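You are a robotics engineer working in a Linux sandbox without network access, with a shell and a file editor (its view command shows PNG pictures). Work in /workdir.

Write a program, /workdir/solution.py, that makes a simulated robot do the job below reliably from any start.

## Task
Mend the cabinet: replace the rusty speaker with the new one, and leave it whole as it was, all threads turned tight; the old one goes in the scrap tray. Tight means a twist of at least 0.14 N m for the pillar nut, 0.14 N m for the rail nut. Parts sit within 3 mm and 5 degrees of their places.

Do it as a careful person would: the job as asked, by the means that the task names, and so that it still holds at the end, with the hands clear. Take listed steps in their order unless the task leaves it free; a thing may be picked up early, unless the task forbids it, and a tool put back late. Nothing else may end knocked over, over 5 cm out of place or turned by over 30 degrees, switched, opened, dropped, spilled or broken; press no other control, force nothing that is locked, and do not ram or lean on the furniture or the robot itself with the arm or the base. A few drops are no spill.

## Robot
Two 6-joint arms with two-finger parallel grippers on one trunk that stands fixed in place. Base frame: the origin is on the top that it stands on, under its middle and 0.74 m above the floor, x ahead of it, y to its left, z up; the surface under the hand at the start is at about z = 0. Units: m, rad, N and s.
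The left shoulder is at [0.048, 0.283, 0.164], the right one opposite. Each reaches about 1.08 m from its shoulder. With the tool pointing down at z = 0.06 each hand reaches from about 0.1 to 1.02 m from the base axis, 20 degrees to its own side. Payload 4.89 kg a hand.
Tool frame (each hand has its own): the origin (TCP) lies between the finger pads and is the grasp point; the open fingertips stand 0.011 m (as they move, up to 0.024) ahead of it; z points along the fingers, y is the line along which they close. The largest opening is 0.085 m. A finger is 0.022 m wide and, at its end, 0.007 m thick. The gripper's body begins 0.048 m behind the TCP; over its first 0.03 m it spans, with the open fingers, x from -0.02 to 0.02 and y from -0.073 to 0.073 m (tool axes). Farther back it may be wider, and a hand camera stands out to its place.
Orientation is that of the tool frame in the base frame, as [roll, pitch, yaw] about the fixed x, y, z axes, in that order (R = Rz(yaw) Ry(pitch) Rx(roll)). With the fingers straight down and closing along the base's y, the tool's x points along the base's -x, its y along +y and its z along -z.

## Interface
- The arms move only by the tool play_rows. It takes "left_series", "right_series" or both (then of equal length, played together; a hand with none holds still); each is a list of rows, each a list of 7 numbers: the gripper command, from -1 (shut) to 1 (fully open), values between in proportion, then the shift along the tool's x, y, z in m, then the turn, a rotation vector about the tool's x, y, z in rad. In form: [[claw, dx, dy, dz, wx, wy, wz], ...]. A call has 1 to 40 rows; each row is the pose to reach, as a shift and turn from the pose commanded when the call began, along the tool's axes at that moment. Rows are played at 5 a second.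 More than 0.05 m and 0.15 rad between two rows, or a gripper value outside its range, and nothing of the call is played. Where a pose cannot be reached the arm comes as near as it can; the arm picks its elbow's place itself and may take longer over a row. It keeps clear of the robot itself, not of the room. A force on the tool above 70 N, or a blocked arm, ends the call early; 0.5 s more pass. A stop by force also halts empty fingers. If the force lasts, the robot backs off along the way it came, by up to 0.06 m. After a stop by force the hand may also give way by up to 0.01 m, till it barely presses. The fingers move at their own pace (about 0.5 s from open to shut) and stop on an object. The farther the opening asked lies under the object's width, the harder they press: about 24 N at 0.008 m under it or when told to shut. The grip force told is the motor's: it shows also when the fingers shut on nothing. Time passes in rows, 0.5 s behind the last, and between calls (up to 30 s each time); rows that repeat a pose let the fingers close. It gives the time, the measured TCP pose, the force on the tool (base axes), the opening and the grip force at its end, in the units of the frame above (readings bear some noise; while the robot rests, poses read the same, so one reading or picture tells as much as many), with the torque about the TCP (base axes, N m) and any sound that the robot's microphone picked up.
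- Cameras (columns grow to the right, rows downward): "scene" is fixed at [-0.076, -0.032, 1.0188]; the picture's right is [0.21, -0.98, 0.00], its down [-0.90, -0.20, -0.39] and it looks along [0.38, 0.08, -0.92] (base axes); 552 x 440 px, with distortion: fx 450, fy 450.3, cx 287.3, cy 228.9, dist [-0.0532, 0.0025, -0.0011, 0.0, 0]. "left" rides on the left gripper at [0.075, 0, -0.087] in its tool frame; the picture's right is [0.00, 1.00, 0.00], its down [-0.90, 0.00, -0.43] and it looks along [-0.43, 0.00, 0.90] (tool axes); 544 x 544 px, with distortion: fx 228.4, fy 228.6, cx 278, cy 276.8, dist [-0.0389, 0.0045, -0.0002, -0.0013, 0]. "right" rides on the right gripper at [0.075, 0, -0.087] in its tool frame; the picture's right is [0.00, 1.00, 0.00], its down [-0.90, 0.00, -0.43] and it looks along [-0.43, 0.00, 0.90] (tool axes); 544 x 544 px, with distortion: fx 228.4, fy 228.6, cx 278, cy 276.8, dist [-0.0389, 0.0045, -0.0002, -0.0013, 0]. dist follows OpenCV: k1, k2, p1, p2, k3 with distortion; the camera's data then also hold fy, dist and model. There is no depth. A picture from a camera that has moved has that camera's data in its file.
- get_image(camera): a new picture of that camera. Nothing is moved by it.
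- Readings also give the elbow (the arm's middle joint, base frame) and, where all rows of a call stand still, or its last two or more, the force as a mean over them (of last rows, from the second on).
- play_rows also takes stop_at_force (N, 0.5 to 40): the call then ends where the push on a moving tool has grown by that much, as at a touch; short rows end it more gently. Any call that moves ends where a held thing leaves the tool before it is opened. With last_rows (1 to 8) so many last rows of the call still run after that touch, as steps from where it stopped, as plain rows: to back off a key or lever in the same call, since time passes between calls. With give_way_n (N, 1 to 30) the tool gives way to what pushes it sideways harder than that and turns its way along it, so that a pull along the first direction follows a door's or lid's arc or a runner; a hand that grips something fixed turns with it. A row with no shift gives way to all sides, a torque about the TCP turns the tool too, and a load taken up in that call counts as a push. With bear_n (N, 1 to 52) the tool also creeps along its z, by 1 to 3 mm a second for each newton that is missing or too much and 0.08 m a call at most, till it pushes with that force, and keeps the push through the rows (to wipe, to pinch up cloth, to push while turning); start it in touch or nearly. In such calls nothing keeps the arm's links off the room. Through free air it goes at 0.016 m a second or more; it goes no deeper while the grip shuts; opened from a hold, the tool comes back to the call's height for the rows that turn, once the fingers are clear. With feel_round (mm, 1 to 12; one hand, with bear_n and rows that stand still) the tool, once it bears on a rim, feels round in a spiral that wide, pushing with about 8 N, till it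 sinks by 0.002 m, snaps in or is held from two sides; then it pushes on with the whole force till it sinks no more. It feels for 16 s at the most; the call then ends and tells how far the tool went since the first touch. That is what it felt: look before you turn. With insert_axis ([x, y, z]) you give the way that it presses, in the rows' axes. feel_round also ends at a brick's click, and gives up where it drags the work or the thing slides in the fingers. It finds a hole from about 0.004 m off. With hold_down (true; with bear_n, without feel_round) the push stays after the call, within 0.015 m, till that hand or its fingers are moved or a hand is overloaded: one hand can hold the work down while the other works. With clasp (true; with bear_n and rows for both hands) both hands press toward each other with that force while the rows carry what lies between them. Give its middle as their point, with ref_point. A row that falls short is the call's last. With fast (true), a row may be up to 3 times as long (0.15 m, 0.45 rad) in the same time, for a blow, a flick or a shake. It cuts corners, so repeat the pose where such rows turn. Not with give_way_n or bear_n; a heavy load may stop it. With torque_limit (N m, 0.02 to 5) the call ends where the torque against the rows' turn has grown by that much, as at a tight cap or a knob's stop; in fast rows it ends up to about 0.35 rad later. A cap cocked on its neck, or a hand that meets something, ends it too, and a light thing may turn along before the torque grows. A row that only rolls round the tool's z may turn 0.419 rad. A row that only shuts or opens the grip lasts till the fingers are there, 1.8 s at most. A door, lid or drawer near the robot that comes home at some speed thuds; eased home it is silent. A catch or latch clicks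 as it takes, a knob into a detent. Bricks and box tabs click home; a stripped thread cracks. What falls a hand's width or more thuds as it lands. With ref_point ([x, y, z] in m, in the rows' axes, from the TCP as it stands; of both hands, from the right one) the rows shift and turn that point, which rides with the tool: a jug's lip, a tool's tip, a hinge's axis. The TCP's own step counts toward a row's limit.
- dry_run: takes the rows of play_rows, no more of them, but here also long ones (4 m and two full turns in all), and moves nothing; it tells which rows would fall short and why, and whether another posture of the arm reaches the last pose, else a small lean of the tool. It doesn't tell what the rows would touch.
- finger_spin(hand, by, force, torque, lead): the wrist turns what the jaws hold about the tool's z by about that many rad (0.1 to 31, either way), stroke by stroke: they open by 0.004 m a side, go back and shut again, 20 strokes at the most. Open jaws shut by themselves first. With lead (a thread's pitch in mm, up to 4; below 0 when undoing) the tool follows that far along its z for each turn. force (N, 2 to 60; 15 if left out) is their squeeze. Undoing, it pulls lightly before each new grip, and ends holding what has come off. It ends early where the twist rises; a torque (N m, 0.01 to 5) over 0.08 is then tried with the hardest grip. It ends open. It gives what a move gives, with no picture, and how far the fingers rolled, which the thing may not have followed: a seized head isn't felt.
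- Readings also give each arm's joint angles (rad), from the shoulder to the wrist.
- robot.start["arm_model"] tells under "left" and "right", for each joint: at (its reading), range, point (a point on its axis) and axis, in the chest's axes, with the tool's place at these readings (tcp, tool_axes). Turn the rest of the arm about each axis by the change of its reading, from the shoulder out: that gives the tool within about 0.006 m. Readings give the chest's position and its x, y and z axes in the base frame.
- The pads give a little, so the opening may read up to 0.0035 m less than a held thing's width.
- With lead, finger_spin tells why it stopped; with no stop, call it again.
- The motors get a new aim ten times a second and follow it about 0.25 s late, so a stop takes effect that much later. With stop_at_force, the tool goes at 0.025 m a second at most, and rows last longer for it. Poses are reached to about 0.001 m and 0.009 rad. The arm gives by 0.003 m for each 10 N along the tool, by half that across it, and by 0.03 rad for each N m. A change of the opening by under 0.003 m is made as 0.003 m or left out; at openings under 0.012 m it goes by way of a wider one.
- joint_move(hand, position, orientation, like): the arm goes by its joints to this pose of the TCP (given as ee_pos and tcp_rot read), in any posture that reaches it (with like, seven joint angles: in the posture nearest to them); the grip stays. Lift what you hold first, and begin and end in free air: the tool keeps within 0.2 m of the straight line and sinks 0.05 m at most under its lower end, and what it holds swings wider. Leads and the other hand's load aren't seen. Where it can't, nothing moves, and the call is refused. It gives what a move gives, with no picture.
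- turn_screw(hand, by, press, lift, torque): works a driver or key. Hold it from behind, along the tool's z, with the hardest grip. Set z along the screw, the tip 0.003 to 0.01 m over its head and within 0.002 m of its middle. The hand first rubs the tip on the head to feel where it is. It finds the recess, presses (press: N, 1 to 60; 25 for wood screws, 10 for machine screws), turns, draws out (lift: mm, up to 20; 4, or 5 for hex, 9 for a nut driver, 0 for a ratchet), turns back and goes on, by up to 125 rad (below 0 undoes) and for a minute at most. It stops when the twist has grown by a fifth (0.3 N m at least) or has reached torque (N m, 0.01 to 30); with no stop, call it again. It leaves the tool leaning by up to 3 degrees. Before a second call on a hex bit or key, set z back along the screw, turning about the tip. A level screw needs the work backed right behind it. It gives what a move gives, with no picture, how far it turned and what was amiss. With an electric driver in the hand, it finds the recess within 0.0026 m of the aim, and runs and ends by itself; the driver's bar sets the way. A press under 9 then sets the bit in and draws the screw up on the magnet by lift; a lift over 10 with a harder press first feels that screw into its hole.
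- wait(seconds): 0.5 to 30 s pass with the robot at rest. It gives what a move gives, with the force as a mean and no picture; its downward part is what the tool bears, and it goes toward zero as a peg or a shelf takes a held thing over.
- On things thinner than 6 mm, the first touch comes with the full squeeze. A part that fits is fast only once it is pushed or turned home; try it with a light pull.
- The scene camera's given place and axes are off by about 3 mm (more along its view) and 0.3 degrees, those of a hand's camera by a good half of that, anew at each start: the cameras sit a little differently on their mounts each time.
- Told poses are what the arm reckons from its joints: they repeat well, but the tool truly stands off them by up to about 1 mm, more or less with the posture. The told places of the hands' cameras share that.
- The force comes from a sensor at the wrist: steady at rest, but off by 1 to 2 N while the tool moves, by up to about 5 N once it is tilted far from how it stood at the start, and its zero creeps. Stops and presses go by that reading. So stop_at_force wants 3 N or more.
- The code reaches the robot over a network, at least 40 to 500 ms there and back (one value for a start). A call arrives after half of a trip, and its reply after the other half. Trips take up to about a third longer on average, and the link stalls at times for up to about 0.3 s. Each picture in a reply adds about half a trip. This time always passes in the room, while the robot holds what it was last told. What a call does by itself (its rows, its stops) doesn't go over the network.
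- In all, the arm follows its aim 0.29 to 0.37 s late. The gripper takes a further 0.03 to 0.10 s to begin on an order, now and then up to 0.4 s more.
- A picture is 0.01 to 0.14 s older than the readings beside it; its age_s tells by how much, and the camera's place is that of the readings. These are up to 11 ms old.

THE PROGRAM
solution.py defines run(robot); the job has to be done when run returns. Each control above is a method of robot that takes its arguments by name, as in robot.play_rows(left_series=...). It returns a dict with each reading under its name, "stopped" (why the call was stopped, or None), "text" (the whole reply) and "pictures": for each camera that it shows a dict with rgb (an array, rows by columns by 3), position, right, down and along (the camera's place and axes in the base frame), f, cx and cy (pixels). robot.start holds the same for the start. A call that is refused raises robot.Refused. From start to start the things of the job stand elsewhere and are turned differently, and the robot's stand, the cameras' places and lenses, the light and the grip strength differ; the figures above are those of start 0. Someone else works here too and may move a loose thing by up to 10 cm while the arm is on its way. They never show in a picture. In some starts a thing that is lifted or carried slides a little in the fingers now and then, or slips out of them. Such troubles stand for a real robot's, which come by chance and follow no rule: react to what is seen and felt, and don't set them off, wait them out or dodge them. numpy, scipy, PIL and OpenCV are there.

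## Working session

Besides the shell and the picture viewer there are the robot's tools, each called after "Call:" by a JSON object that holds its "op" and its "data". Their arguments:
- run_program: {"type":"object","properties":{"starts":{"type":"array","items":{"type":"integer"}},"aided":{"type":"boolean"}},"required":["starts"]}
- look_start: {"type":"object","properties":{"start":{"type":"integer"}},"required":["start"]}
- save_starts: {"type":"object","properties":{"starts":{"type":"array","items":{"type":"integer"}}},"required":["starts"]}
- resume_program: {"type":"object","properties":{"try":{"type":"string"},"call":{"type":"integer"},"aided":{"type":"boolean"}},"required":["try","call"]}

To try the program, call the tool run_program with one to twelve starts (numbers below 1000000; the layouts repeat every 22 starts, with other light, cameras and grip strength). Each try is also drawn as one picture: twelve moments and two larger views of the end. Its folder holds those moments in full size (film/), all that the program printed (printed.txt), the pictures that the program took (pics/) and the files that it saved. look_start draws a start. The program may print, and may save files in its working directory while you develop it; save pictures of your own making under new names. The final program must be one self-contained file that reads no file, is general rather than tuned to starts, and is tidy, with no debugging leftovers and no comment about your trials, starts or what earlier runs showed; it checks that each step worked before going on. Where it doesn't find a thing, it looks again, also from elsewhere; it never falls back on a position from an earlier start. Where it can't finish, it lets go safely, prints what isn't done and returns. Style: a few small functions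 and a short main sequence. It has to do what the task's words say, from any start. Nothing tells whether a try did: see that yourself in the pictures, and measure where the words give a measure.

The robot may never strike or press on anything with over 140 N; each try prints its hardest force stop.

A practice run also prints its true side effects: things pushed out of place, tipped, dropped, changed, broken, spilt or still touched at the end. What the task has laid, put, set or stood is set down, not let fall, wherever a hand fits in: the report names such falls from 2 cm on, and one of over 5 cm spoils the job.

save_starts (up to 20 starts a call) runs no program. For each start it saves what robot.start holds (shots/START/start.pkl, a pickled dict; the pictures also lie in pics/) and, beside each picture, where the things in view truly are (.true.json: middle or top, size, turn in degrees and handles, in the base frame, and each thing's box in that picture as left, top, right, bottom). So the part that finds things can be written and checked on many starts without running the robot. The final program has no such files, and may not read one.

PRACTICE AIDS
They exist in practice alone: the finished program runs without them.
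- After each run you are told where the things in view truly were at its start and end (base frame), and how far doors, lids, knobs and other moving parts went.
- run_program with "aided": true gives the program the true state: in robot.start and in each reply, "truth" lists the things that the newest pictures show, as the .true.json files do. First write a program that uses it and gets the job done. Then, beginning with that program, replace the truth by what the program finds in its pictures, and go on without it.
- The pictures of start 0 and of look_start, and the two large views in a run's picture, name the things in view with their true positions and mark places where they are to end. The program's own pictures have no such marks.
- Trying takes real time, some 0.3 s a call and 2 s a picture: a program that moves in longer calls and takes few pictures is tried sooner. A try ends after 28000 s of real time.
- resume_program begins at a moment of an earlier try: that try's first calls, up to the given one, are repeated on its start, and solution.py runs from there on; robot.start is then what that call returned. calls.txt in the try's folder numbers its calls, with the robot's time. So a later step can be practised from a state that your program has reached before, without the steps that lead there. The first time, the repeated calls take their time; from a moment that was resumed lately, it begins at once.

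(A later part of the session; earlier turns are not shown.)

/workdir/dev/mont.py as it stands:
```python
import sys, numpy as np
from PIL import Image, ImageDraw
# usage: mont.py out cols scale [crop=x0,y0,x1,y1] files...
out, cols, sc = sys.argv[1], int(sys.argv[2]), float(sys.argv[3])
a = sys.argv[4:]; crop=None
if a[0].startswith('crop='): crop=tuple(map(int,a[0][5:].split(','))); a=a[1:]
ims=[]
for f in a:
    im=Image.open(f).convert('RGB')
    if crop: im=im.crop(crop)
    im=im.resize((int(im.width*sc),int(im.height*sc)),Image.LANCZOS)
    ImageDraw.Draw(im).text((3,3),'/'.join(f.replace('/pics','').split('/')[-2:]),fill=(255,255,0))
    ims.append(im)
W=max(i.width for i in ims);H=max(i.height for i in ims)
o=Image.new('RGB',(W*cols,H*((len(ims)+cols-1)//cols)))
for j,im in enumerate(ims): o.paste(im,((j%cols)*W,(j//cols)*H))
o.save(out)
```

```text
## L2 t: 4.1 | ee_pos: [0.1494, 0.1001, 0.66] | tcp_rot: [3.137, 0.005, 2.442] | wrist_force: [0.3, -0.2, -0.5] | ft_torque: [0.03, 0.05, -0.01] | width: 0.0851 | gripper_force: 0.1 | joint angles: [0.888, -0.075, 0.0, 0.719, 0.649, 1.576, 0.188] STOPPED: None
## L3 t: 5.9 | ee_pos: [-0.02, 0.1406, 0.6798] | tcp_rot: [3.136, 0.0, 1.74] | wrist_force: [-0.2, -0.8, -1.2] | ft_torque: [0.14, -0.01, -0.01] | width: 0.0851 | gripper_force: 0.0 | joint angles: [1.375, -0.105, 0.0, 0.649, 0.545, 1.576, -0.026] STOPPED: None
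[0.0442, 0.4621, 0.5872]
## v t: 12.9 | ee_pos: [0.2197, 0.0805, 0.2805] | tcp_rot: [-3.138, -0.003, -1.572] | wrist_force: [-0.3, -0.5, 0.4] | ft_torque: [0.07, -0.04, 0.0] | width: 0.0851 | gripper_force: 0.1 | joint angles: [1.007, 0.052, 0.0, 1.686, 1.738, 1.576, -0.562] STOPPED: None
[0, 0] 60 every row is in reach
[0, 0] 90 every row is in reach
[0, 0] 120 every row is in reach
[0.0, 0.06] 60 right hand would fall short: row 2 (row 2: the arm would meet the other arm; short by 0.009 m and 0.017 rad; no clear posture reaches the last pose from here)
[0.0, 0.06] 90 right hand would fall short: row 2 (row 2: the arm would meet the other arm; short by 0.016 m and 0.0 rad; no clear posture reaches the last pose from here; it does with the tool turned by [0.192, 0.192, 0.0] rad about the base axes)
[0.0, 0.06] 120 right hand would fall short: row 2 (row 2: the arm would meet the other arm; short by 0.017 m and 0.035 rad; no clear posture reaches the last pose from here; it does with the tool turned by [0.122, -0.227, 0.0] rad about the base axes)
[-0.06, 0.03] 60 every row is in reach
[-0.06, 0.03] 90 every row is in reach
[-0.06, 0.03] 120 every row is in reach
[-0.04, -0.08] 60 every row is in reach
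[-0.04, -0.08] 90 every row is in reach
[-0.04, -0.08] 120 every row is in reach
## n t: 17.6 | ee_pos: [0.0667, 0.2314, 0.12] | tcp_rot: [-3.138, -0.004, -1.574] | wrist_force: [-0.3, -0.5, 0.3] | ft_torque: [0.08, -0.04, -0.01] | width: 0.0851 | gripper_force: 0.1 | joint angles: [1.354, 0.466, 0.0, 1.587, 2.049, 1.574, -0.211] STOPPED: None
## c t: 21.5 | ee_pos: [0.2226, -0.0233, 0.1798] | tcp_rot: [3.139, 0.002, -1.901] | wrist_force: [-0.4, -0.1, -0.3] | ft_torque: [0.0, -0.06, 0.0] | width: 0.0851 | gripper_force: 0.0 | joint angles: [0.86, -0.117, 0.0, 2.121, 2.005, 1.567, -0.379] STOPPED: None
38.3497588634491 11:02:46

start 11: the program ran to its end; ended at 28 s after 25 calls; force stops 0; side effects: none; picture: runs/005_start11/film.png
truly, at the start (base frame, m): practice cabinet middle [0.207, -0.043, 0.054], turned -101.0 degrees; new speaker middle [0.06, 0.194, 0.026], turned -69.0 degrees; back rail middle [0.195, -0.041, 0.09], turned -101.0 degrees; pillar nut middle [0.161, 0.008, 0.05], turned -101.0 degrees; pillar nut middle [0.244, -0.008, 0.05], turned -101.0 degrees; pillar nut middle [0.145, -0.074, 0.05], turned -101.0 degrees; pillar nut middle [0.228, -0.09, 0.05], turned -101.0 degrees; rail nut middle [0.219, 0.086, 0.104], turned -101.0 degrees; rail nut middle [0.17, -0.167, 0.104], turned -101.0 degrees; rusty speaker middle [0.195, -0.041, 0.042], turned -101.0 degrees; scrap tray top [0.243, 0.25, 0.004], turned -90.0 degrees; leaflet middle [0.504, -0.068, 0.133], turned -92.0 degrees; scrap tray middle [0.243, 0.25, 0.014], turned -90.0 degrees
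truly, at the end (base frame, m): practice cabinet middle [0.207, -0.043, 0.054], turned -101.0 degrees; new speaker middle [0.06, 0.194, 0.026], turned -69.0 degrees; back rail middle [0.195, -0.041, 0.09], turned -101.0 degrees; pillar nut middle [0.161, 0.008, 0.05], turned -101.0 degrees; pillar nut middle [0.244, -0.008, 0.05], turned -101.0 degrees; pillar nut middle [0.145, -0.074, 0.05], turned -101.0 degrees; pillar nut middle [0.228, -0.09, 0.05], turned -101.0 degrees; rail nut middle [0.219, 0.086, 0.104], turned -101.0 degrees; rail nut middle [0.17, -0.167, 0.104], turned -101.0 degrees; rusty speaker middle [0.195, -0.041, 0.042], turned -101.0 degrees; scrap tray top [0.243, 0.25, 0.004], turned -90.0 degrees; leaflet middle [0.504, -0.068, 0.133], turned -92.0 degrees; scrap tray middle [0.243, 0.25, 0.014], turned -90.0 degrees
.03, 0.1, -0.02] | width: 0.0853 | gripper_force: 0.0 | joint angles: [0.358, -0.056, 0.0, 1.08, 1.03, 1.573, 0.36] STOPPED: None
## L2 t: 4.7 | ee_pos: [0.1496, 0.1, 0.6595] | tcp_rot: [3.14, 0.003, 2.442] | wrist_force: [0.7, 0.2, 0.0] | ft_torque: [0.0, 0.12, -0.01] | width: 0.0853 | gripper_force: 0.0 | joint angles: [0.885, -0.075, 0.0, 0.719, 0.648, 1.574, 0.187] STOPPED: None
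## L3 t: 6.9 | ee_pos: [-0.0205, 0.1402, 0.68] | tcp_rot: [3.138, 0.0, 1.742] | wrist_force: [0.2, 0.3, 0.1] | ft_torque: [-0.03, 0.03, -0.01] | width: 0.0853 | gripper_force: 0.0 | joint angles: [1.375, -0.105, 0.0, 0.648, 0.545, 1.574, -0.024] STOPPED: None
[0.045, 0.462, 0.587]
## v t: 15.3 | ee_pos: [0.2204, 0.08, 0.2795] | tcp_rot: [-3.138, -0.005, -1.571] | wrist_force: [0.1, 0.0, 0.0] | ft_torque: [0.01, 0.03, 0.01] | width: 0.0853 | gripper_force: 0.1 | joint angles: [1.005, 0.052, 0.0, 1.689, 1.74, 1.576, -0.565] STOPPED: None
[0, 0] 60 every row is in reach
[0, 0] 90 every row is in reach
[0, 0] 120 every row is in reach
[0.0, 0.06] 60 every row is in reach
[0.0, 0.06] 90 every row is in reach
[0.0, 0.06] 120 every row is in reach
[-0.06, 0.03] 60 every row is in reach
[-0.06, 0.03] 90 every row is in reach
[-0.06, 0.03] 120 every row is in reach
[-0.04, -0.08] 60 right hand would fall short: row 2 (row 2: the arm would meet the robot's body; short by 0.016 m and 0.035 rad; no clear posture reaches the last pose from here; it does with the tool turned by [-0.244, -0.07, 0.0] rad about the base axes)
[-0.04, -0.08] 90 right hand would fall short: row 2 (row 2: the arm would meet the robot's body; short by 0.016 m and 0.0 rad; another posture of the arm reaches the last pose)
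[-0.04, -0.08] 120 right hand would fall short: row 2 (row 2: the arm would meet the robot's body; short by 0.016 m and 0.035 rad; no clear posture reaches the last pose from here; it does with the tool turned by [-0.244, 0.07, 0.0] rad about the base axes)
## n t: 22.9 | ee_pos: [0.0599, 0.1941, 0.1192] | tcp_rot: [-3.14, -0.003, -1.572] | wrist_force: [-0.1, 0.1, -0.2] | ft_torque: [0.02, 0.0, 0.03] | width: 0.0853 | gripper_force: 0.1 | joint angles: [1.353, 0.387, 0.0, 1.707, 2.091, 1.574, -0.216] STOPPED: None
## c t: 27.1 | ee_pos: [0.1952, -0.0416, 0.1799] | tcp_rot: [3.138, 0.004, -1.764] | wrist_force: [0.0, -0.1, 0.2] | ft_torque: [0.01, 0.01, 0.0] | width: 0.0853 | gripper_force: 0.2 | joint angles: [0.885, -0.19, 0.0, 2.18, 1.991, 1.566, -0.492] STOPPED: None
42.01917600631714 11:03:22

start 13: the program ran to its end; ended at 22 s after 25 calls; force stops 0; side effects: none; picture: runs/005_start13/film.png
truly, at the start (base frame, m): practice cabinet middle [0.197, -0.017, 0.054], turned -81.0 degrees; new speaker middle [0.064, 0.208, 0.026], turned -91.0 degrees; back rail middle [0.185, -0.019, 0.09], turned -81.0 degrees; pillar nut middle [0.137, 0.016, 0.05], turned -81.0 degrees; pillar nut middle [0.22, 0.029, 0.05], turned -81.0 degrees; pillar nut middle [0.15, -0.067, 0.05], turned -81.0 degrees; pillar nut middle [0.233, -0.054, 0.05], turned -81.0 degrees; rail nut middle [0.165, 0.108, 0.104], turned -81.0 degrees; rail nut middle [0.205, -0.146, 0.104], turned -81.0 degrees; rusty speaker middle [0.185, -0.019, 0.042], turned -81.0 degrees; scrap tray top [0.243, 0.25, 0.004], turned -90.0 degrees; leaflet middle [0.526, -0.059, 0.133], turned -80.0 degrees; scrap tray middle [0.243, 0.25, 0.014], turned -90.0 degrees
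truly, at the end (base frame, m): practice cabinet middle [0.197, -0.017, 0.054], turned -81.0 degrees; new speaker middle [0.064, 0.208, 0.026], turned -91.0 degrees; back rail middle [0.185, -0.019, 0.09], turned -81.0 degrees; pillar nut middle [0.137, 0.016, 0.05], turned -81.0 degrees; pillar nut middle [0.22, 0.029, 0.05], turned -81.0 degrees; pillar nut middle [0.15, -0.067, 0.05], turned -81.0 degrees; pillar nut middle [0.233, -0.054, 0.05], turned -81.0 degrees; rail nut middle [0.165, 0.108, 0.104], turned -81.0 degrees; rail nut middle [0.205, -0.146, 0.104], turned -81.0 degrees; rusty speaker middle [0.185, -0.019, 0.042], turned -81.0 degrees; scrap tray top [0.243, 0.25, 0.004], turned -90.0 degrees; scrap tray middle [0.243, 0.25, 0.014], turned -90.0 degrees; leaflet middle [0.526, -0.059, 0.133], turned -80.0 degrees
 [3.14, 0.005, 3.14] | wrist_force: [-0.6, 0.0, -0.1] | ft_torque: [0.0, -0.08, -0.01] | width: 0.0853 | gripper_force: 0.1 | joint angles: [0.36, -0.054, 0.0, 1.079, 1.03, 1.573, 0.358] STOPPED: None
## L2 t: 4.5 | ee_pos: [0.1496, 0.1003, 0.6592] | tcp_rot: [3.135, 0.0, 2.438] | wrist_force: [-0.1, 0.1, 0.1] | ft_torque: [-0.03, -0.01, 0.0] | width: 0.0853 | gripper_force: 0.2 | joint angles: [0.887, -0.072, 0.0, 0.716, 0.642, 1.578, 0.183] STOPPED: None
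## L3 t: 6.4 | ee_pos: [-0.0205, 0.1404, 0.6797] | tcp_rot: [3.141, 0.0, 1.744] | wrist_force: [0.2, 0.1, -0.2] | ft_torque: [0.0, 0.02, 0.0] | width: 0.0853 | gripper_force: 0.1 | joint angles: [1.374, -0.106, 0.0, 0.653, 0.546, 1.571, -0.024] STOPPED: None
[0.044, 0.463, 0.587]
## v t: 13.8 | ee_pos: [0.2195, 0.0801, 0.2802] | tcp_rot: [-3.142, -0.005, -1.567] | wrist_force: [0.4, 0.1, 0.4] | ft_torque: [0.01, 0.05, 0.01] | width: 0.0853 | gripper_force: 0.0 | joint angles: [1.005, 0.052, 0.0, 1.688, 1.735, 1.573, -0.569] STOPPED: None
[0, 0] 60 every row is in reach
[0, 0] 90 every row is in reach
[0, 0] 120 every row is in reach
[0.0, 0.06] 60 every row is in reach
[0.0, 0.06] 90 every row is in reach
[0.0, 0.06] 120 every row is in reach
[-0.06, 0.03] 60 every row is in reach
[-0.06, 0.03] 90 every row is in reach
[-0.06, 0.03] 120 every row is in reach
[-0.04, -0.08] 60 right hand would fall short: row 2 (row 2: the arm would meet the robot's body; short by 0.012 m and 0.017 rad; no clear posture reaches the last pose from here; it does with the tool turned by [-0.244, -0.07, 0.0] rad about the base axes)
[-0.04, -0.08] 90 right hand would fall short: row 2 (row 2: the arm would meet the robot's body; short by 0.012 m and 0.0 rad; another posture of the arm reaches the last pose)
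[-0.04, -0.08] 120 right hand would fall short: row 2 (row 2: the arm would meet the robot's body; short by 0.012 m and 0.017 rad; another posture of the arm reaches the last pose)
## n t: 18.1 | ee_pos: [0.0636, 0.2077, 0.1194] | tcp_rot: [-3.14, -0.007, -1.571] | wrist_force: [0.0, 0.0, 0.3] | ft_torque: [0.03, 0.0, 0.01] | width: 0.0853 | gripper_force: 0.1 | joint angles: [1.351, 0.417, 0.0, 1.662, 2.072, 1.574, -0.22] STOPPED: None
## c t: 21.7 | ee_pos: [0.1846, -0.0195, 0.1802] | tcp_rot: [3.14, 0.007, -1.418] | wrist_force: [0.1, 0.3, 0.2] | ft_torque: [-0.06, 0.04, -0.01] | width: 0.0853 | gripper_force: 0.1 | joint angles: [0.941, -0.143, 0.0, 2.142, 2.004, 1.564, -0.785] STOPPED: None
34.85899877548218 11:03:43

start 14: the program ran to its end; ended at 22 s after 25 calls; force stops 0; side effects: none; picture: runs/005_start14/film.png
truly, at the start (base frame, m): practice cabinet middle [0.187, -0.048, 0.054], turned -91.0 degrees; new speaker middle [0.059, 0.238, 0.026], turned -44.0 degrees; back rail middle [0.174, -0.047, 0.09], turned -91.0 degrees; pillar nut middle [0.133, -0.005, 0.05], turned -91.0 degrees; pillar nut middle [0.217, -0.006, 0.05], turned -91.0 degrees; pillar nut middle [0.132, -0.089, 0.05], turned -91.0 degrees; pillar nut middle [0.216, -0.09, 0.05], turned -91.0 degrees; rail nut middle [0.176, 0.082, 0.104], turned -91.0 degrees; rail nut middle [0.173, -0.176, 0.104], turned -91.0 degrees; rusty speaker middle [0.174, -0.047, 0.042], turned -91.0 degrees; scrap tray top [0.243, 0.25, 0.004], turned -90.0 degrees; leaflet middle [0.549, -0.137, 0.133], turned -94.0 degrees; scrap tray middle [0.243, 0.25, 0.014], turned -90.0 degrees
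truly, at the end (base frame, m): practice cabinet middle [0.187, -0.048, 0.054], turned -91.0 degrees; new speaker middle [0.059, 0.238, 0.026], turned -44.0 degrees; back rail middle [0.174, -0.047, 0.09], turned -91.0 degrees; pillar nut middle [0.133, -0.005, 0.05], turned -91.0 degrees; pillar nut middle [0.217, -0.006, 0.05], turned -91.0 degrees; pillar nut middle [0.132, -0.089, 0.05], turned -91.0 degrees; pillar nut middle [0.216, -0.09, 0.05], turned -91.0 degrees; rail nut middle [0.176, 0.082, 0.104], turned -91.0 degrees; rail nut middle [0.173, -0.176, 0.104], turned -91.0 degrees; rusty speaker middle [0.174, -0.047, 0.042], turned -91.0 degrees; scrap tray top [0.243, 0.25, 0.004], turned -90.0 degrees; scrap tray middle [0.243, 0.25, 0.014], turned -90.0 degrees; leaflet middle [0.549, -0.137, 0.133], turned -94.0 degrees
STOPPED: None
[0.045, 0.4621, 0.5868]
## v t: 13.1 | ee_pos: [0.2194, 0.0802, 0.2807] | tcp_rot: [-3.14, -0.005, -1.575] | wrist_force: [-0.7, -0.7, 1.0] | ft_torque: [0.1, -0.12, -0.01] | width: 0.0851 | gripper_force: 0.2 | joint angles: [1.007, 0.052, 0.0, 1.686, 1.737, 1.574, -0.562] STOPPED: None
[0, 0] 60 every row is in reach
[0, 0] 90 every row is in reach
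[0, 0] 120 every row is in reach
[0.0, 0.06] 60 right hand would fall short: row 2 (row 2: the arm would meet the other arm; short by 0.023 m and 0.035 rad; no clear posture reaches the last pose from here)
[0.0, 0.06] 90 right hand would fall short: row 2 (row 2: the arm would meet the other arm; short by 0.027 m and 0.0 rad; no clear posture reaches the last pose from here; it does with the tool turned by [0.192, 0.192, 0.0] rad about the base axes)
[0.0, 0.06] 120 right hand would fall short: row 2 (row 2: the arm would meet the other arm; short by 0.029 m and 0.035 rad; no clear posture reaches the last pose from here)
[-0.06, 0.03] 60 right hand would fall short: row 2 (row 2: the arm would meet the other arm; short by 0.004 m and 0.0 rad; no clear posture reaches the last pose from here; it does with the tool turned by [0.14, 0.227, 0.0] rad about the base axes)
[-0.06, 0.03] 90 every row is in reach
[-0.06, 0.03] 120 every row is in reach
[-0.04, -0.08] 60 right hand would fall short: row 2 (row 2: the arm would meet the robot's body; short by 0.007 m and 0.017 rad; no clear posture reaches the last pose from here; it does with the tool turned by [-0.14, -0.227, 0.0] rad about the base axes)
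[-0.04, -0.08] 90 right hand would fall short: row 2 (row 2: the arm would meet the robot's body; short by 0.007 m and 0.0 rad; another posture of the arm reaches the last pose)
[-0.04, -0.08] 120 right hand would fall short: row 2 (row 2: the arm would meet the robot's body; short by 0.007 m and 0.017 rad; another posture of the arm reaches the last pose)
## n t: 17.9 | ee_pos: [0.0588, 0.2381, 0.1204] | tcp_rot: [-3.138, -0.007, -1.576] | wrist_force: [-0.6, -0.8, 0.2] | ft_torque: [0.13, -0.09, 0.01] | width: 0.0851 | gripper_force: 0.1 | joint angles: [1.37, 0.482, 0.0, 1.56, 2.035, 1.576, -0.195] STOPPED: None
## c t: 21.6 | ee_pos: [0.1731, -0.0469, 0.1797] | tcp_rot: [-3.141, 0.003, -1.584] | wrist_force: [-0.1, -0.6, 0.4] | ft_torque: [0.09, -0.01, 0.0] | width: 0.0851 | gripper_force: 0.0 | joint angles: [0.925, -0.223, 0.0, 2.206, 1.986, 1.569, -0.632] STOPPED: None
32.5100884437561 11:03:41

start 18: the program ran to its end; ended at 19 s after 25 calls; force stops 0; side effects: none; picture: runs/005_start18/film.png
truly, at the start (base frame, m): practice cabinet middle [0.204, -0.012, 0.054], turned -92.0 degrees; new speaker middle [0.072, 0.261, 0.026], turned -92.0 degrees; back rail middle [0.191, -0.012, 0.09], turned -92.0 degrees; pillar nut middle [0.151, 0.032, 0.05], turned -92.0 degrees; pillar nut middle [0.235, 0.029, 0.05], turned -92.0 degrees; pillar nut middle [0.148, -0.052, 0.05], turned -92.0 degrees; pillar nut middle [0.231, -0.055, 0.05], turned -92.0 degrees; rail nut middle [0.196, 0.117, 0.104], turned -92.0 degrees; rail nut middle [0.186, -0.14, 0.104], turned -92.0 degrees; rusty speaker middle [0.191, -0.012, 0.042], turned -92.0 degrees; scrap tray top [0.243, 0.25, 0.004], turned -90.0 degrees; leaflet middle [0.539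, -0.083, 0.133], turned -87.0 degrees; scrap tray middle [0.243, 0.25, 0.014], turned -90.0 degrees
truly, at the end (base frame, m): practice cabinet middle [0.204, -0.012, 0.054], turned -92.0 degrees; new speaker middle [0.072, 0.261, 0.026], turned -92.0 degrees; back rail middle [0.191, -0.012, 0.09], turned -92.0 degrees; pillar nut middle [0.151, 0.032, 0.05], turned -92.0 degrees; pillar nut middle [0.235, 0.029, 0.05], turned -92.0 degrees; pillar nut middle [0.148, -0.052, 0.05], turned -92.0 degrees; pillar nut middle [0.231, -0.055, 0.05], turned -92.0 degrees; rail nut middle [0.196, 0.117, 0.104], turned -92.0 degrees; rail nut middle [0.186, -0.14, 0.104], turned -92.0 degrees; rusty speaker middle [0.191, -0.012, 0.042], turned -92.0 degrees; scrap tray top [0.243, 0.25, 0.004], turned -90.0 degrees; scrap tray middle [0.243, 0.25, 0.014], turned -90.0 degrees; leaflet middle [0.539, -0.083, 0.133], turned -87.0 degrees
pos: [-0.0202, 0.1395, 0.6807] | tcp_rot: [3.141, 0.0, 1.742] | wrist_force: [0.1, -0.2, -0.1] | ft_torque: [0.02, 0.02, -0.01] | width: 0.0851 | gripper_force: 0.0 | joint angles: [1.372, -0.101, 0.0, 0.644, 0.543, 1.571, -0.028] STOPPED: None
[0.0451, 0.461, 0.587]
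## v t: 12.2 | ee_pos: [0.2201, 0.0806, 0.2803] | tcp_rot: [-3.138, -0.004, -1.573] | wrist_force: [0.1, -0.1, -0.2] | ft_torque: [0.01, 0.01, 0.0] | width: 0.0851 | gripper_force: 0.2 | joint angles: [1.005, 0.052, 0.0, 1.688, 1.738, 1.576, -0.564] STOPPED: None
[0, 0] 60 every row is in reach
[0, 0] 90 every row is in reach
[0, 0] 120 every row is in reach
[0.0, 0.06] 60 right hand would fall short: row 2 (row 2: the arm would meet the other arm; short by 0.046 m and 0.07 rad; no clear posture reaches the last pose from here)
[0.0, 0.06] 90 right hand would fall short: row 2 (row 2: the arm would meet the other arm; short by 0.05 m and 0.0 rad; no clear posture reaches the last pose from here)
[0.0, 0.06] 120 right hand would fall short: row 2 (row 2: the arm would meet the other arm; short by 0.049 m and 0.07 rad; no clear posture reaches the last pose from here)
[-0.06, 0.03] 60 right hand would fall short: row 2 (row 2: the arm would meet the other arm; short by 0.026 m and 0.035 rad; no clear posture reaches the last pose from here; it does with the tool turned by [0.262, 0.454, 0.0] rad about the base axes)
[-0.06, 0.03] 90 right hand would fall short: row 2 (row 2: the arm would meet the other arm; short by 0.017 m and 0.0 rad; no clear posture reaches the last pose from here; it does with the tool turned by [0.192, 0.192, 0.0] rad about the base axes)
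[-0.06, 0.03] 120 right hand would fall short: row 2 (row 2: the arm would meet the other arm; short by 0.01 m and 0.017 rad; no clear posture reaches the last pose from here)
[-0.04, -0.08] 60 every row is in reach
[-0.04, -0.08] 90 every row is in reach
[-0.04, -0.08] 120 every row is in reach
## n t: 15.2 | ee_pos: [0.0717, 0.2615, 0.1202] | tcp_rot: [-3.136, -0.007, -1.574] | wrist_force: [0.0, 0.6, 0.5] | ft_torque: [-0.06, -0.02, 0.0] | width: 0.0851 | gripper_force: 0.0 | joint angles: [1.358, 0.532, 0.0, 1.48, 2.007, 1.578, -0.209] STOPPED: None
## c t: 18.5 | ee_pos: [0.1903, -0.012, 0.1795] | tcp_rot: [3.136, 0.005, -1.602] | wrist_force: [-0.2, 0.3, 0.1] | ft_torque: [-0.05, -0.03, 0.0] | width: 0.0851 | gripper_force: 0.1 | joint angles: [0.939, -0.117, 0.0, 2.122, 2.005, 1.564, -0.6] STOPPED: None
32.64964985847473 11:03:12

start 20: the program ran to its end; ended at 31 s after 25 calls; force stops 0; side effects: none; picture: runs/005_start20/film.png
truly, at the start (base frame, m): practice cabinet middle [0.218, -0.036, 0.054], turned -81.0 degrees; new speaker middle [0.061, 0.23, 0.026], turned -56.0 degrees; back rail middle [0.205, -0.038, 0.09], turned -81.0 degrees; pillar nut middle [0.157, -0.003, 0.05], turned -81.0 degrees; pillar nut middle [0.24, 0.01, 0.05], turned -81.0 degrees; pillar nut middle [0.17, -0.086, 0.05], turned -81.0 degrees; pillar nut middle [0.253, -0.073, 0.05], turned -81.0 degrees; rail nut middle [0.185, 0.09, 0.104], turned -81.0 degrees; rail nut middle [0.225, -0.165, 0.104], turned -81.0 degrees; rusty speaker middle [0.205, -0.038, 0.042], turned -81.0 degrees; scrap tray top [0.243, 0.25, 0.004], turned -90.0 degrees; leaflet middle [0.524, -0.114, 0.133], turned -96.0 degrees; scrap tray middle [0.243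, 0.25, 0.014], turned -90.0 degrees
truly, at the end (base frame, m): practice cabinet middle [0.218, -0.036, 0.054], turned -81.0 degrees; new speaker middle [0.061, 0.23, 0.026], turned -56.0 degrees; back rail middle [0.205, -0.038, 0.09], turned -81.0 degrees; pillar nut middle [0.157, -0.003, 0.05], turned -81.0 degrees; pillar nut middle [0.24, 0.01, 0.05], turned -81.0 degrees; pillar nut middle [0.17, -0.086, 0.05], turned -81.0 degrees; pillar nut middle [0.253, -0.073, 0.05], turned -81.0 degrees; rail nut middle [0.185, 0.09, 0.104], turned -81.0 degrees; rail nut middle [0.225, -0.165, 0.104], turned -81.0 degrees; rusty speaker middle [0.205, -0.038, 0.042], turned -81.0 degrees; scrap tray top [0.243, 0.25, 0.004], turned -90.0 degrees; leaflet middle [0.524, -0.114, 0.133], turned -96.0 degrees; scrap tray middle [0.243, 0.25, 0.014], turned -90.0 degrees
ft_torque: [0.15, 0.02, 0.02] | width: 0.0851 | gripper_force: 0.0 | joint angles: [1.372, -0.105, 0.0, 0.648, 0.543, 1.573, -0.026] STOPPED: None
[0.044, 0.4621, 0.5871]
## v t: 15.7 | ee_pos: [0.2198, 0.0799, 0.2797] | tcp_rot: [3.14, -0.005, -1.572] | wrist_force: [-0.2, -0.4, -0.4] | ft_torque: [0.06, -0.03, 0.01] | width: 0.0851 | gripper_force: 0.1 | joint angles: [1.004, 0.052, 0.0, 1.688, 1.735, 1.573, -0.564] STOPPED: None
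[0, 0] 60 every row is in reach
[0, 0] 90 every row is in reach
[0, 0] 120 every row is in reach
[0.0, 0.06] 60 right hand would fall short: row 2 (row 2: the arm would meet the other arm; short by 0.011 m and 0.017 rad; no clear posture reaches the last pose from here)
[0.0, 0.06] 90 right hand would fall short: row 2 (row 2: the arm would meet the other arm; short by 0.013 m and 0.0 rad; no clear posture reaches the last pose from here; it does with the tool turned by [0.192, 0.192, 0.0] rad about the base axes)
[0.0, 0.06] 120 right hand would fall short: row 2 (row 2: the arm would meet the other arm; short by 0.016 m and 0.017 rad; no clear posture reaches the last pose from here; it does with the tool turned by [0.14, -0.227, 0.0] rad about the base axes)
[-0.06, 0.03] 60 every row is in reach
[-0.06, 0.03] 90 every row is in reach
[-0.06, 0.03] 120 every row is in reach
[-0.04, -0.08] 60 right hand would fall short: row 2 (row 2: the arm would meet the robot's body; short by 0.012 m and 0.017 rad; no clear posture reaches the last pose from here; it does with the tool turned by [-0.122, -0.227, 0.0] rad about the base axes)
[-0.04, -0.08] 90 right hand would fall short: row 2 (row 2: the arm would meet the robot's body; short by 0.012 m and 0.0 rad; another posture of the arm reaches the last pose)
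[-0.04, -0.08] 120 right hand would fall short: row 2 (row 2: the arm would meet the robot's body; short by 0.012 m and 0.017 rad; another posture of the arm reaches the last pose)
## n t: 25.3 | ee_pos: [0.0605, 0.2293, 0.1196] | tcp_rot: [3.142, -0.009, -1.574] | wrist_force: [-0.3, 0.2, 0.0] | ft_torque: [-0.02, -0.04, 0.0] | width: 0.0851 | gripper_force: 0.0 | joint angles: [1.363, 0.464, 0.0, 1.588, 2.046, 1.573, -0.204] STOPPED: None
## c t: 30.2 | ee_pos: [0.2051, -0.0379, 0.1806] | tcp_rot: [3.138, 0.009, -1.412] | wrist_force: [0.0, 0.3, -0.7] | ft_torque: [-0.05, 0.0, -0.01] | width: 0.0851 | gripper_force: 0.2 | joint angles: [0.869, -0.173, 0.0, 2.166, 1.997, 1.562, -0.86] STOPPED: None
44.559157609939575 11:03:24

start 21: the program ran to its end; ended at 25 s after 25 calls; force stops 0; side effects: none; picture: runs/005_start21/film.png
truly, at the start (base frame, m): practice cabinet middle [0.228, -0.035, 0.054], turned -109.0 degrees; new speaker middle [0.063, 0.245, 0.026], turned -102.0 degrees; back rail middle [0.216, -0.031, 0.09], turned -109.0 degrees; pillar nut middle [0.191, 0.023, 0.05], turned -109.0 degrees; pillar nut middle [0.27, -0.005, 0.05], turned -109.0 degrees; pillar nut middle [0.163, -0.057, 0.05], turned -109.0 degrees; pillar nut middle [0.242, -0.084, 0.05], turned -109.0 degrees; rail nut middle [0.259, 0.091, 0.104], turned -109.0 degrees; rail nut middle [0.174, -0.153, 0.104], turned -109.0 degrees; rusty speaker middle [0.216, -0.031, 0.042], turned -109.0 degrees; scrap tray top [0.243, 0.25, 0.004], turned -90.0 degrees; leaflet middle [0.526, -0.079, 0.133], turned -96.0 degrees
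truly, at the end (base frame, m): practice cabinet middle [0.228, -0.035, 0.054], turned -109.0 degrees; new speaker middle [0.063, 0.245, 0.026], turned -102.0 degrees; back rail middle [0.216, -0.031, 0.09], turned -109.0 degrees; pillar nut middle [0.191, 0.023, 0.05], turned -109.0 degrees; pillar nut middle [0.27, -0.005, 0.05], turned -109.0 degrees; pillar nut middle [0.163, -0.057, 0.05], turned -109.0 degrees; pillar nut middle [0.242, -0.084, 0.05], turned -109.0 degrees; rail nut middle [0.259, 0.091, 0.104], turned -109.0 degrees; rail nut middle [0.174, -0.153, 0.104], turned -109.0 degrees; rusty speaker middle [0.216, -0.031, 0.042], turned -109.0 degrees; scrap tray top [0.243, 0.25, 0.004], turned -90.0 degrees; leaflet middle [0.526, -0.079, 0.133], turned -96.0 degrees; scrap tray middle [0.243, 0.25, 0.014], turned -90.0 degrees
4.2 | ee_pos: [0.1501, 0.0999, 0.66] | tcp_rot: [3.137, 0.002, 2.44] | wrist_force: [0.1, 0.0, -1.2] | ft_torque: [0.01, 0.02, -0.01] | width: 0.0853 | gripper_force: 0.0 | joint angles: [0.887, -0.072, 0.0, 0.714, 0.642, 1.576, 0.183] STOPPED: None
## L3 t: 6.2 | ee_pos: [-0.0199, 0.1404, 0.6797] | tcp_rot: [3.138, 0.0, 1.744] | wrist_force: [0.2, 0.6, -0.9] | ft_torque: [-0.07, 0.03, -0.02] | width: 0.0853 | gripper_force: 0.1 | joint angles: [1.374, -0.105, 0.0, 0.651, 0.545, 1.574, -0.024] STOPPED: None
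[0.0441, 0.462, 0.587]
## v t: 14.0 | ee_pos: [0.2199, 0.0797, 0.2801] | tcp_rot: [-3.138, -0.005, -1.569] | wrist_force: [-0.2, -0.2, 0.2] | ft_torque: [0.04, -0.05, 0.01] | width: 0.0853 | gripper_force: 0.0 | joint angles: [1.005, 0.051, 0.0, 1.689, 1.738, 1.576, -0.567] STOPPED: None
[0, 0] 60 every row is in reach
[0, 0] 90 every row is in reach
[0, 0] 120 every row is in reach
[0.0, 0.06] 60 right hand would fall short: row 2 (row 2: the arm would meet the other arm; short by 0.029 m and 0.035 rad; no clear posture reaches the last pose from here)
[0.0, 0.06] 90 right hand would fall short: row 2 (row 2: the arm would meet the other arm; short by 0.034 m and 0.0 rad; no clear posture reaches the last pose from here; it does with the tool turned by [0.262, 0.0, 0.0] rad about the base axes)
[0.0, 0.06] 120 right hand would fall short: row 2 (row 2: the arm would meet the other arm; short by 0.036 m and 0.052 rad; no clear posture reaches the last pose from here)
[-0.06, 0.03] 60 right hand would fall short: row 2 (row 2: the arm would meet the other arm; short by 0.011 m and 0.017 rad; no clear posture reaches the last pose from here; it does with the tool turned by [0.122, 0.227, 0.0] rad about the base axes)
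[-0.06, 0.03] 90 every row is in reach
[-0.06, 0.03] 120 every row is in reach
[-0.04, -0.08] 60 every row is in reach
[-0.04, -0.08] 90 every row is in reach
[-0.04, -0.08] 120 every row is in reach
## n t: 20.2 | ee_pos: [0.0625, 0.2443, 0.1195] | tcp_rot: [3.141, -0.004, -1.569] | wrist_force: [-0.1, 0.2, 0.2] | ft_torque: [-0.01, -0.02, 0.01] | width: 0.0853 | gripper_force: 0.1 | joint angles: [1.365, 0.494, 0.0, 1.545, 2.035, 1.573, -0.208] STOPPED: None
## c t: 24.4 | ee_pos: [0.2156, -0.0319, 0.1801] | tcp_rot: [3.14, 0.003, -1.902] | wrist_force: [0.1, 0.1, 0.1] | ft_torque: [-0.02, 0.0, 0.0] | width: 0.0853 | gripper_force: 0.1 | joint angles: [0.86, -0.145, 0.0, 2.145, 2.002, 1.567, -0.379] STOPPED: None
40.63767218589783 11:02:49
```

```bash
cd /workdir; ls runs/005_start2/pics; F=""; for s in 2 3 5 7 14 20; do F="$F $(ls runs/005_start$s/pics/*_right.png | sed -n 4p)"; done; python3 dev/mont.py tmp/a.png 3 3 crop=190,150,370,330 $F;  F=""; for s in 3 5; do F="$F $(ls runs/005_start$s/pics/*_right.png | sed -n '2p;3p;5p')"; done; python3 dev/mont.py tmp/b.png 3 1 crop=0,0,544,450 $F
```

```text
000_left.json
000_left.png
000_right.json
000_right.png
000_scene.json
000_scene.png
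007_right.json
007_right.png
010_right.json
010_right.png
024_right.json
024_right.png
028_right.json
028_right.png
```

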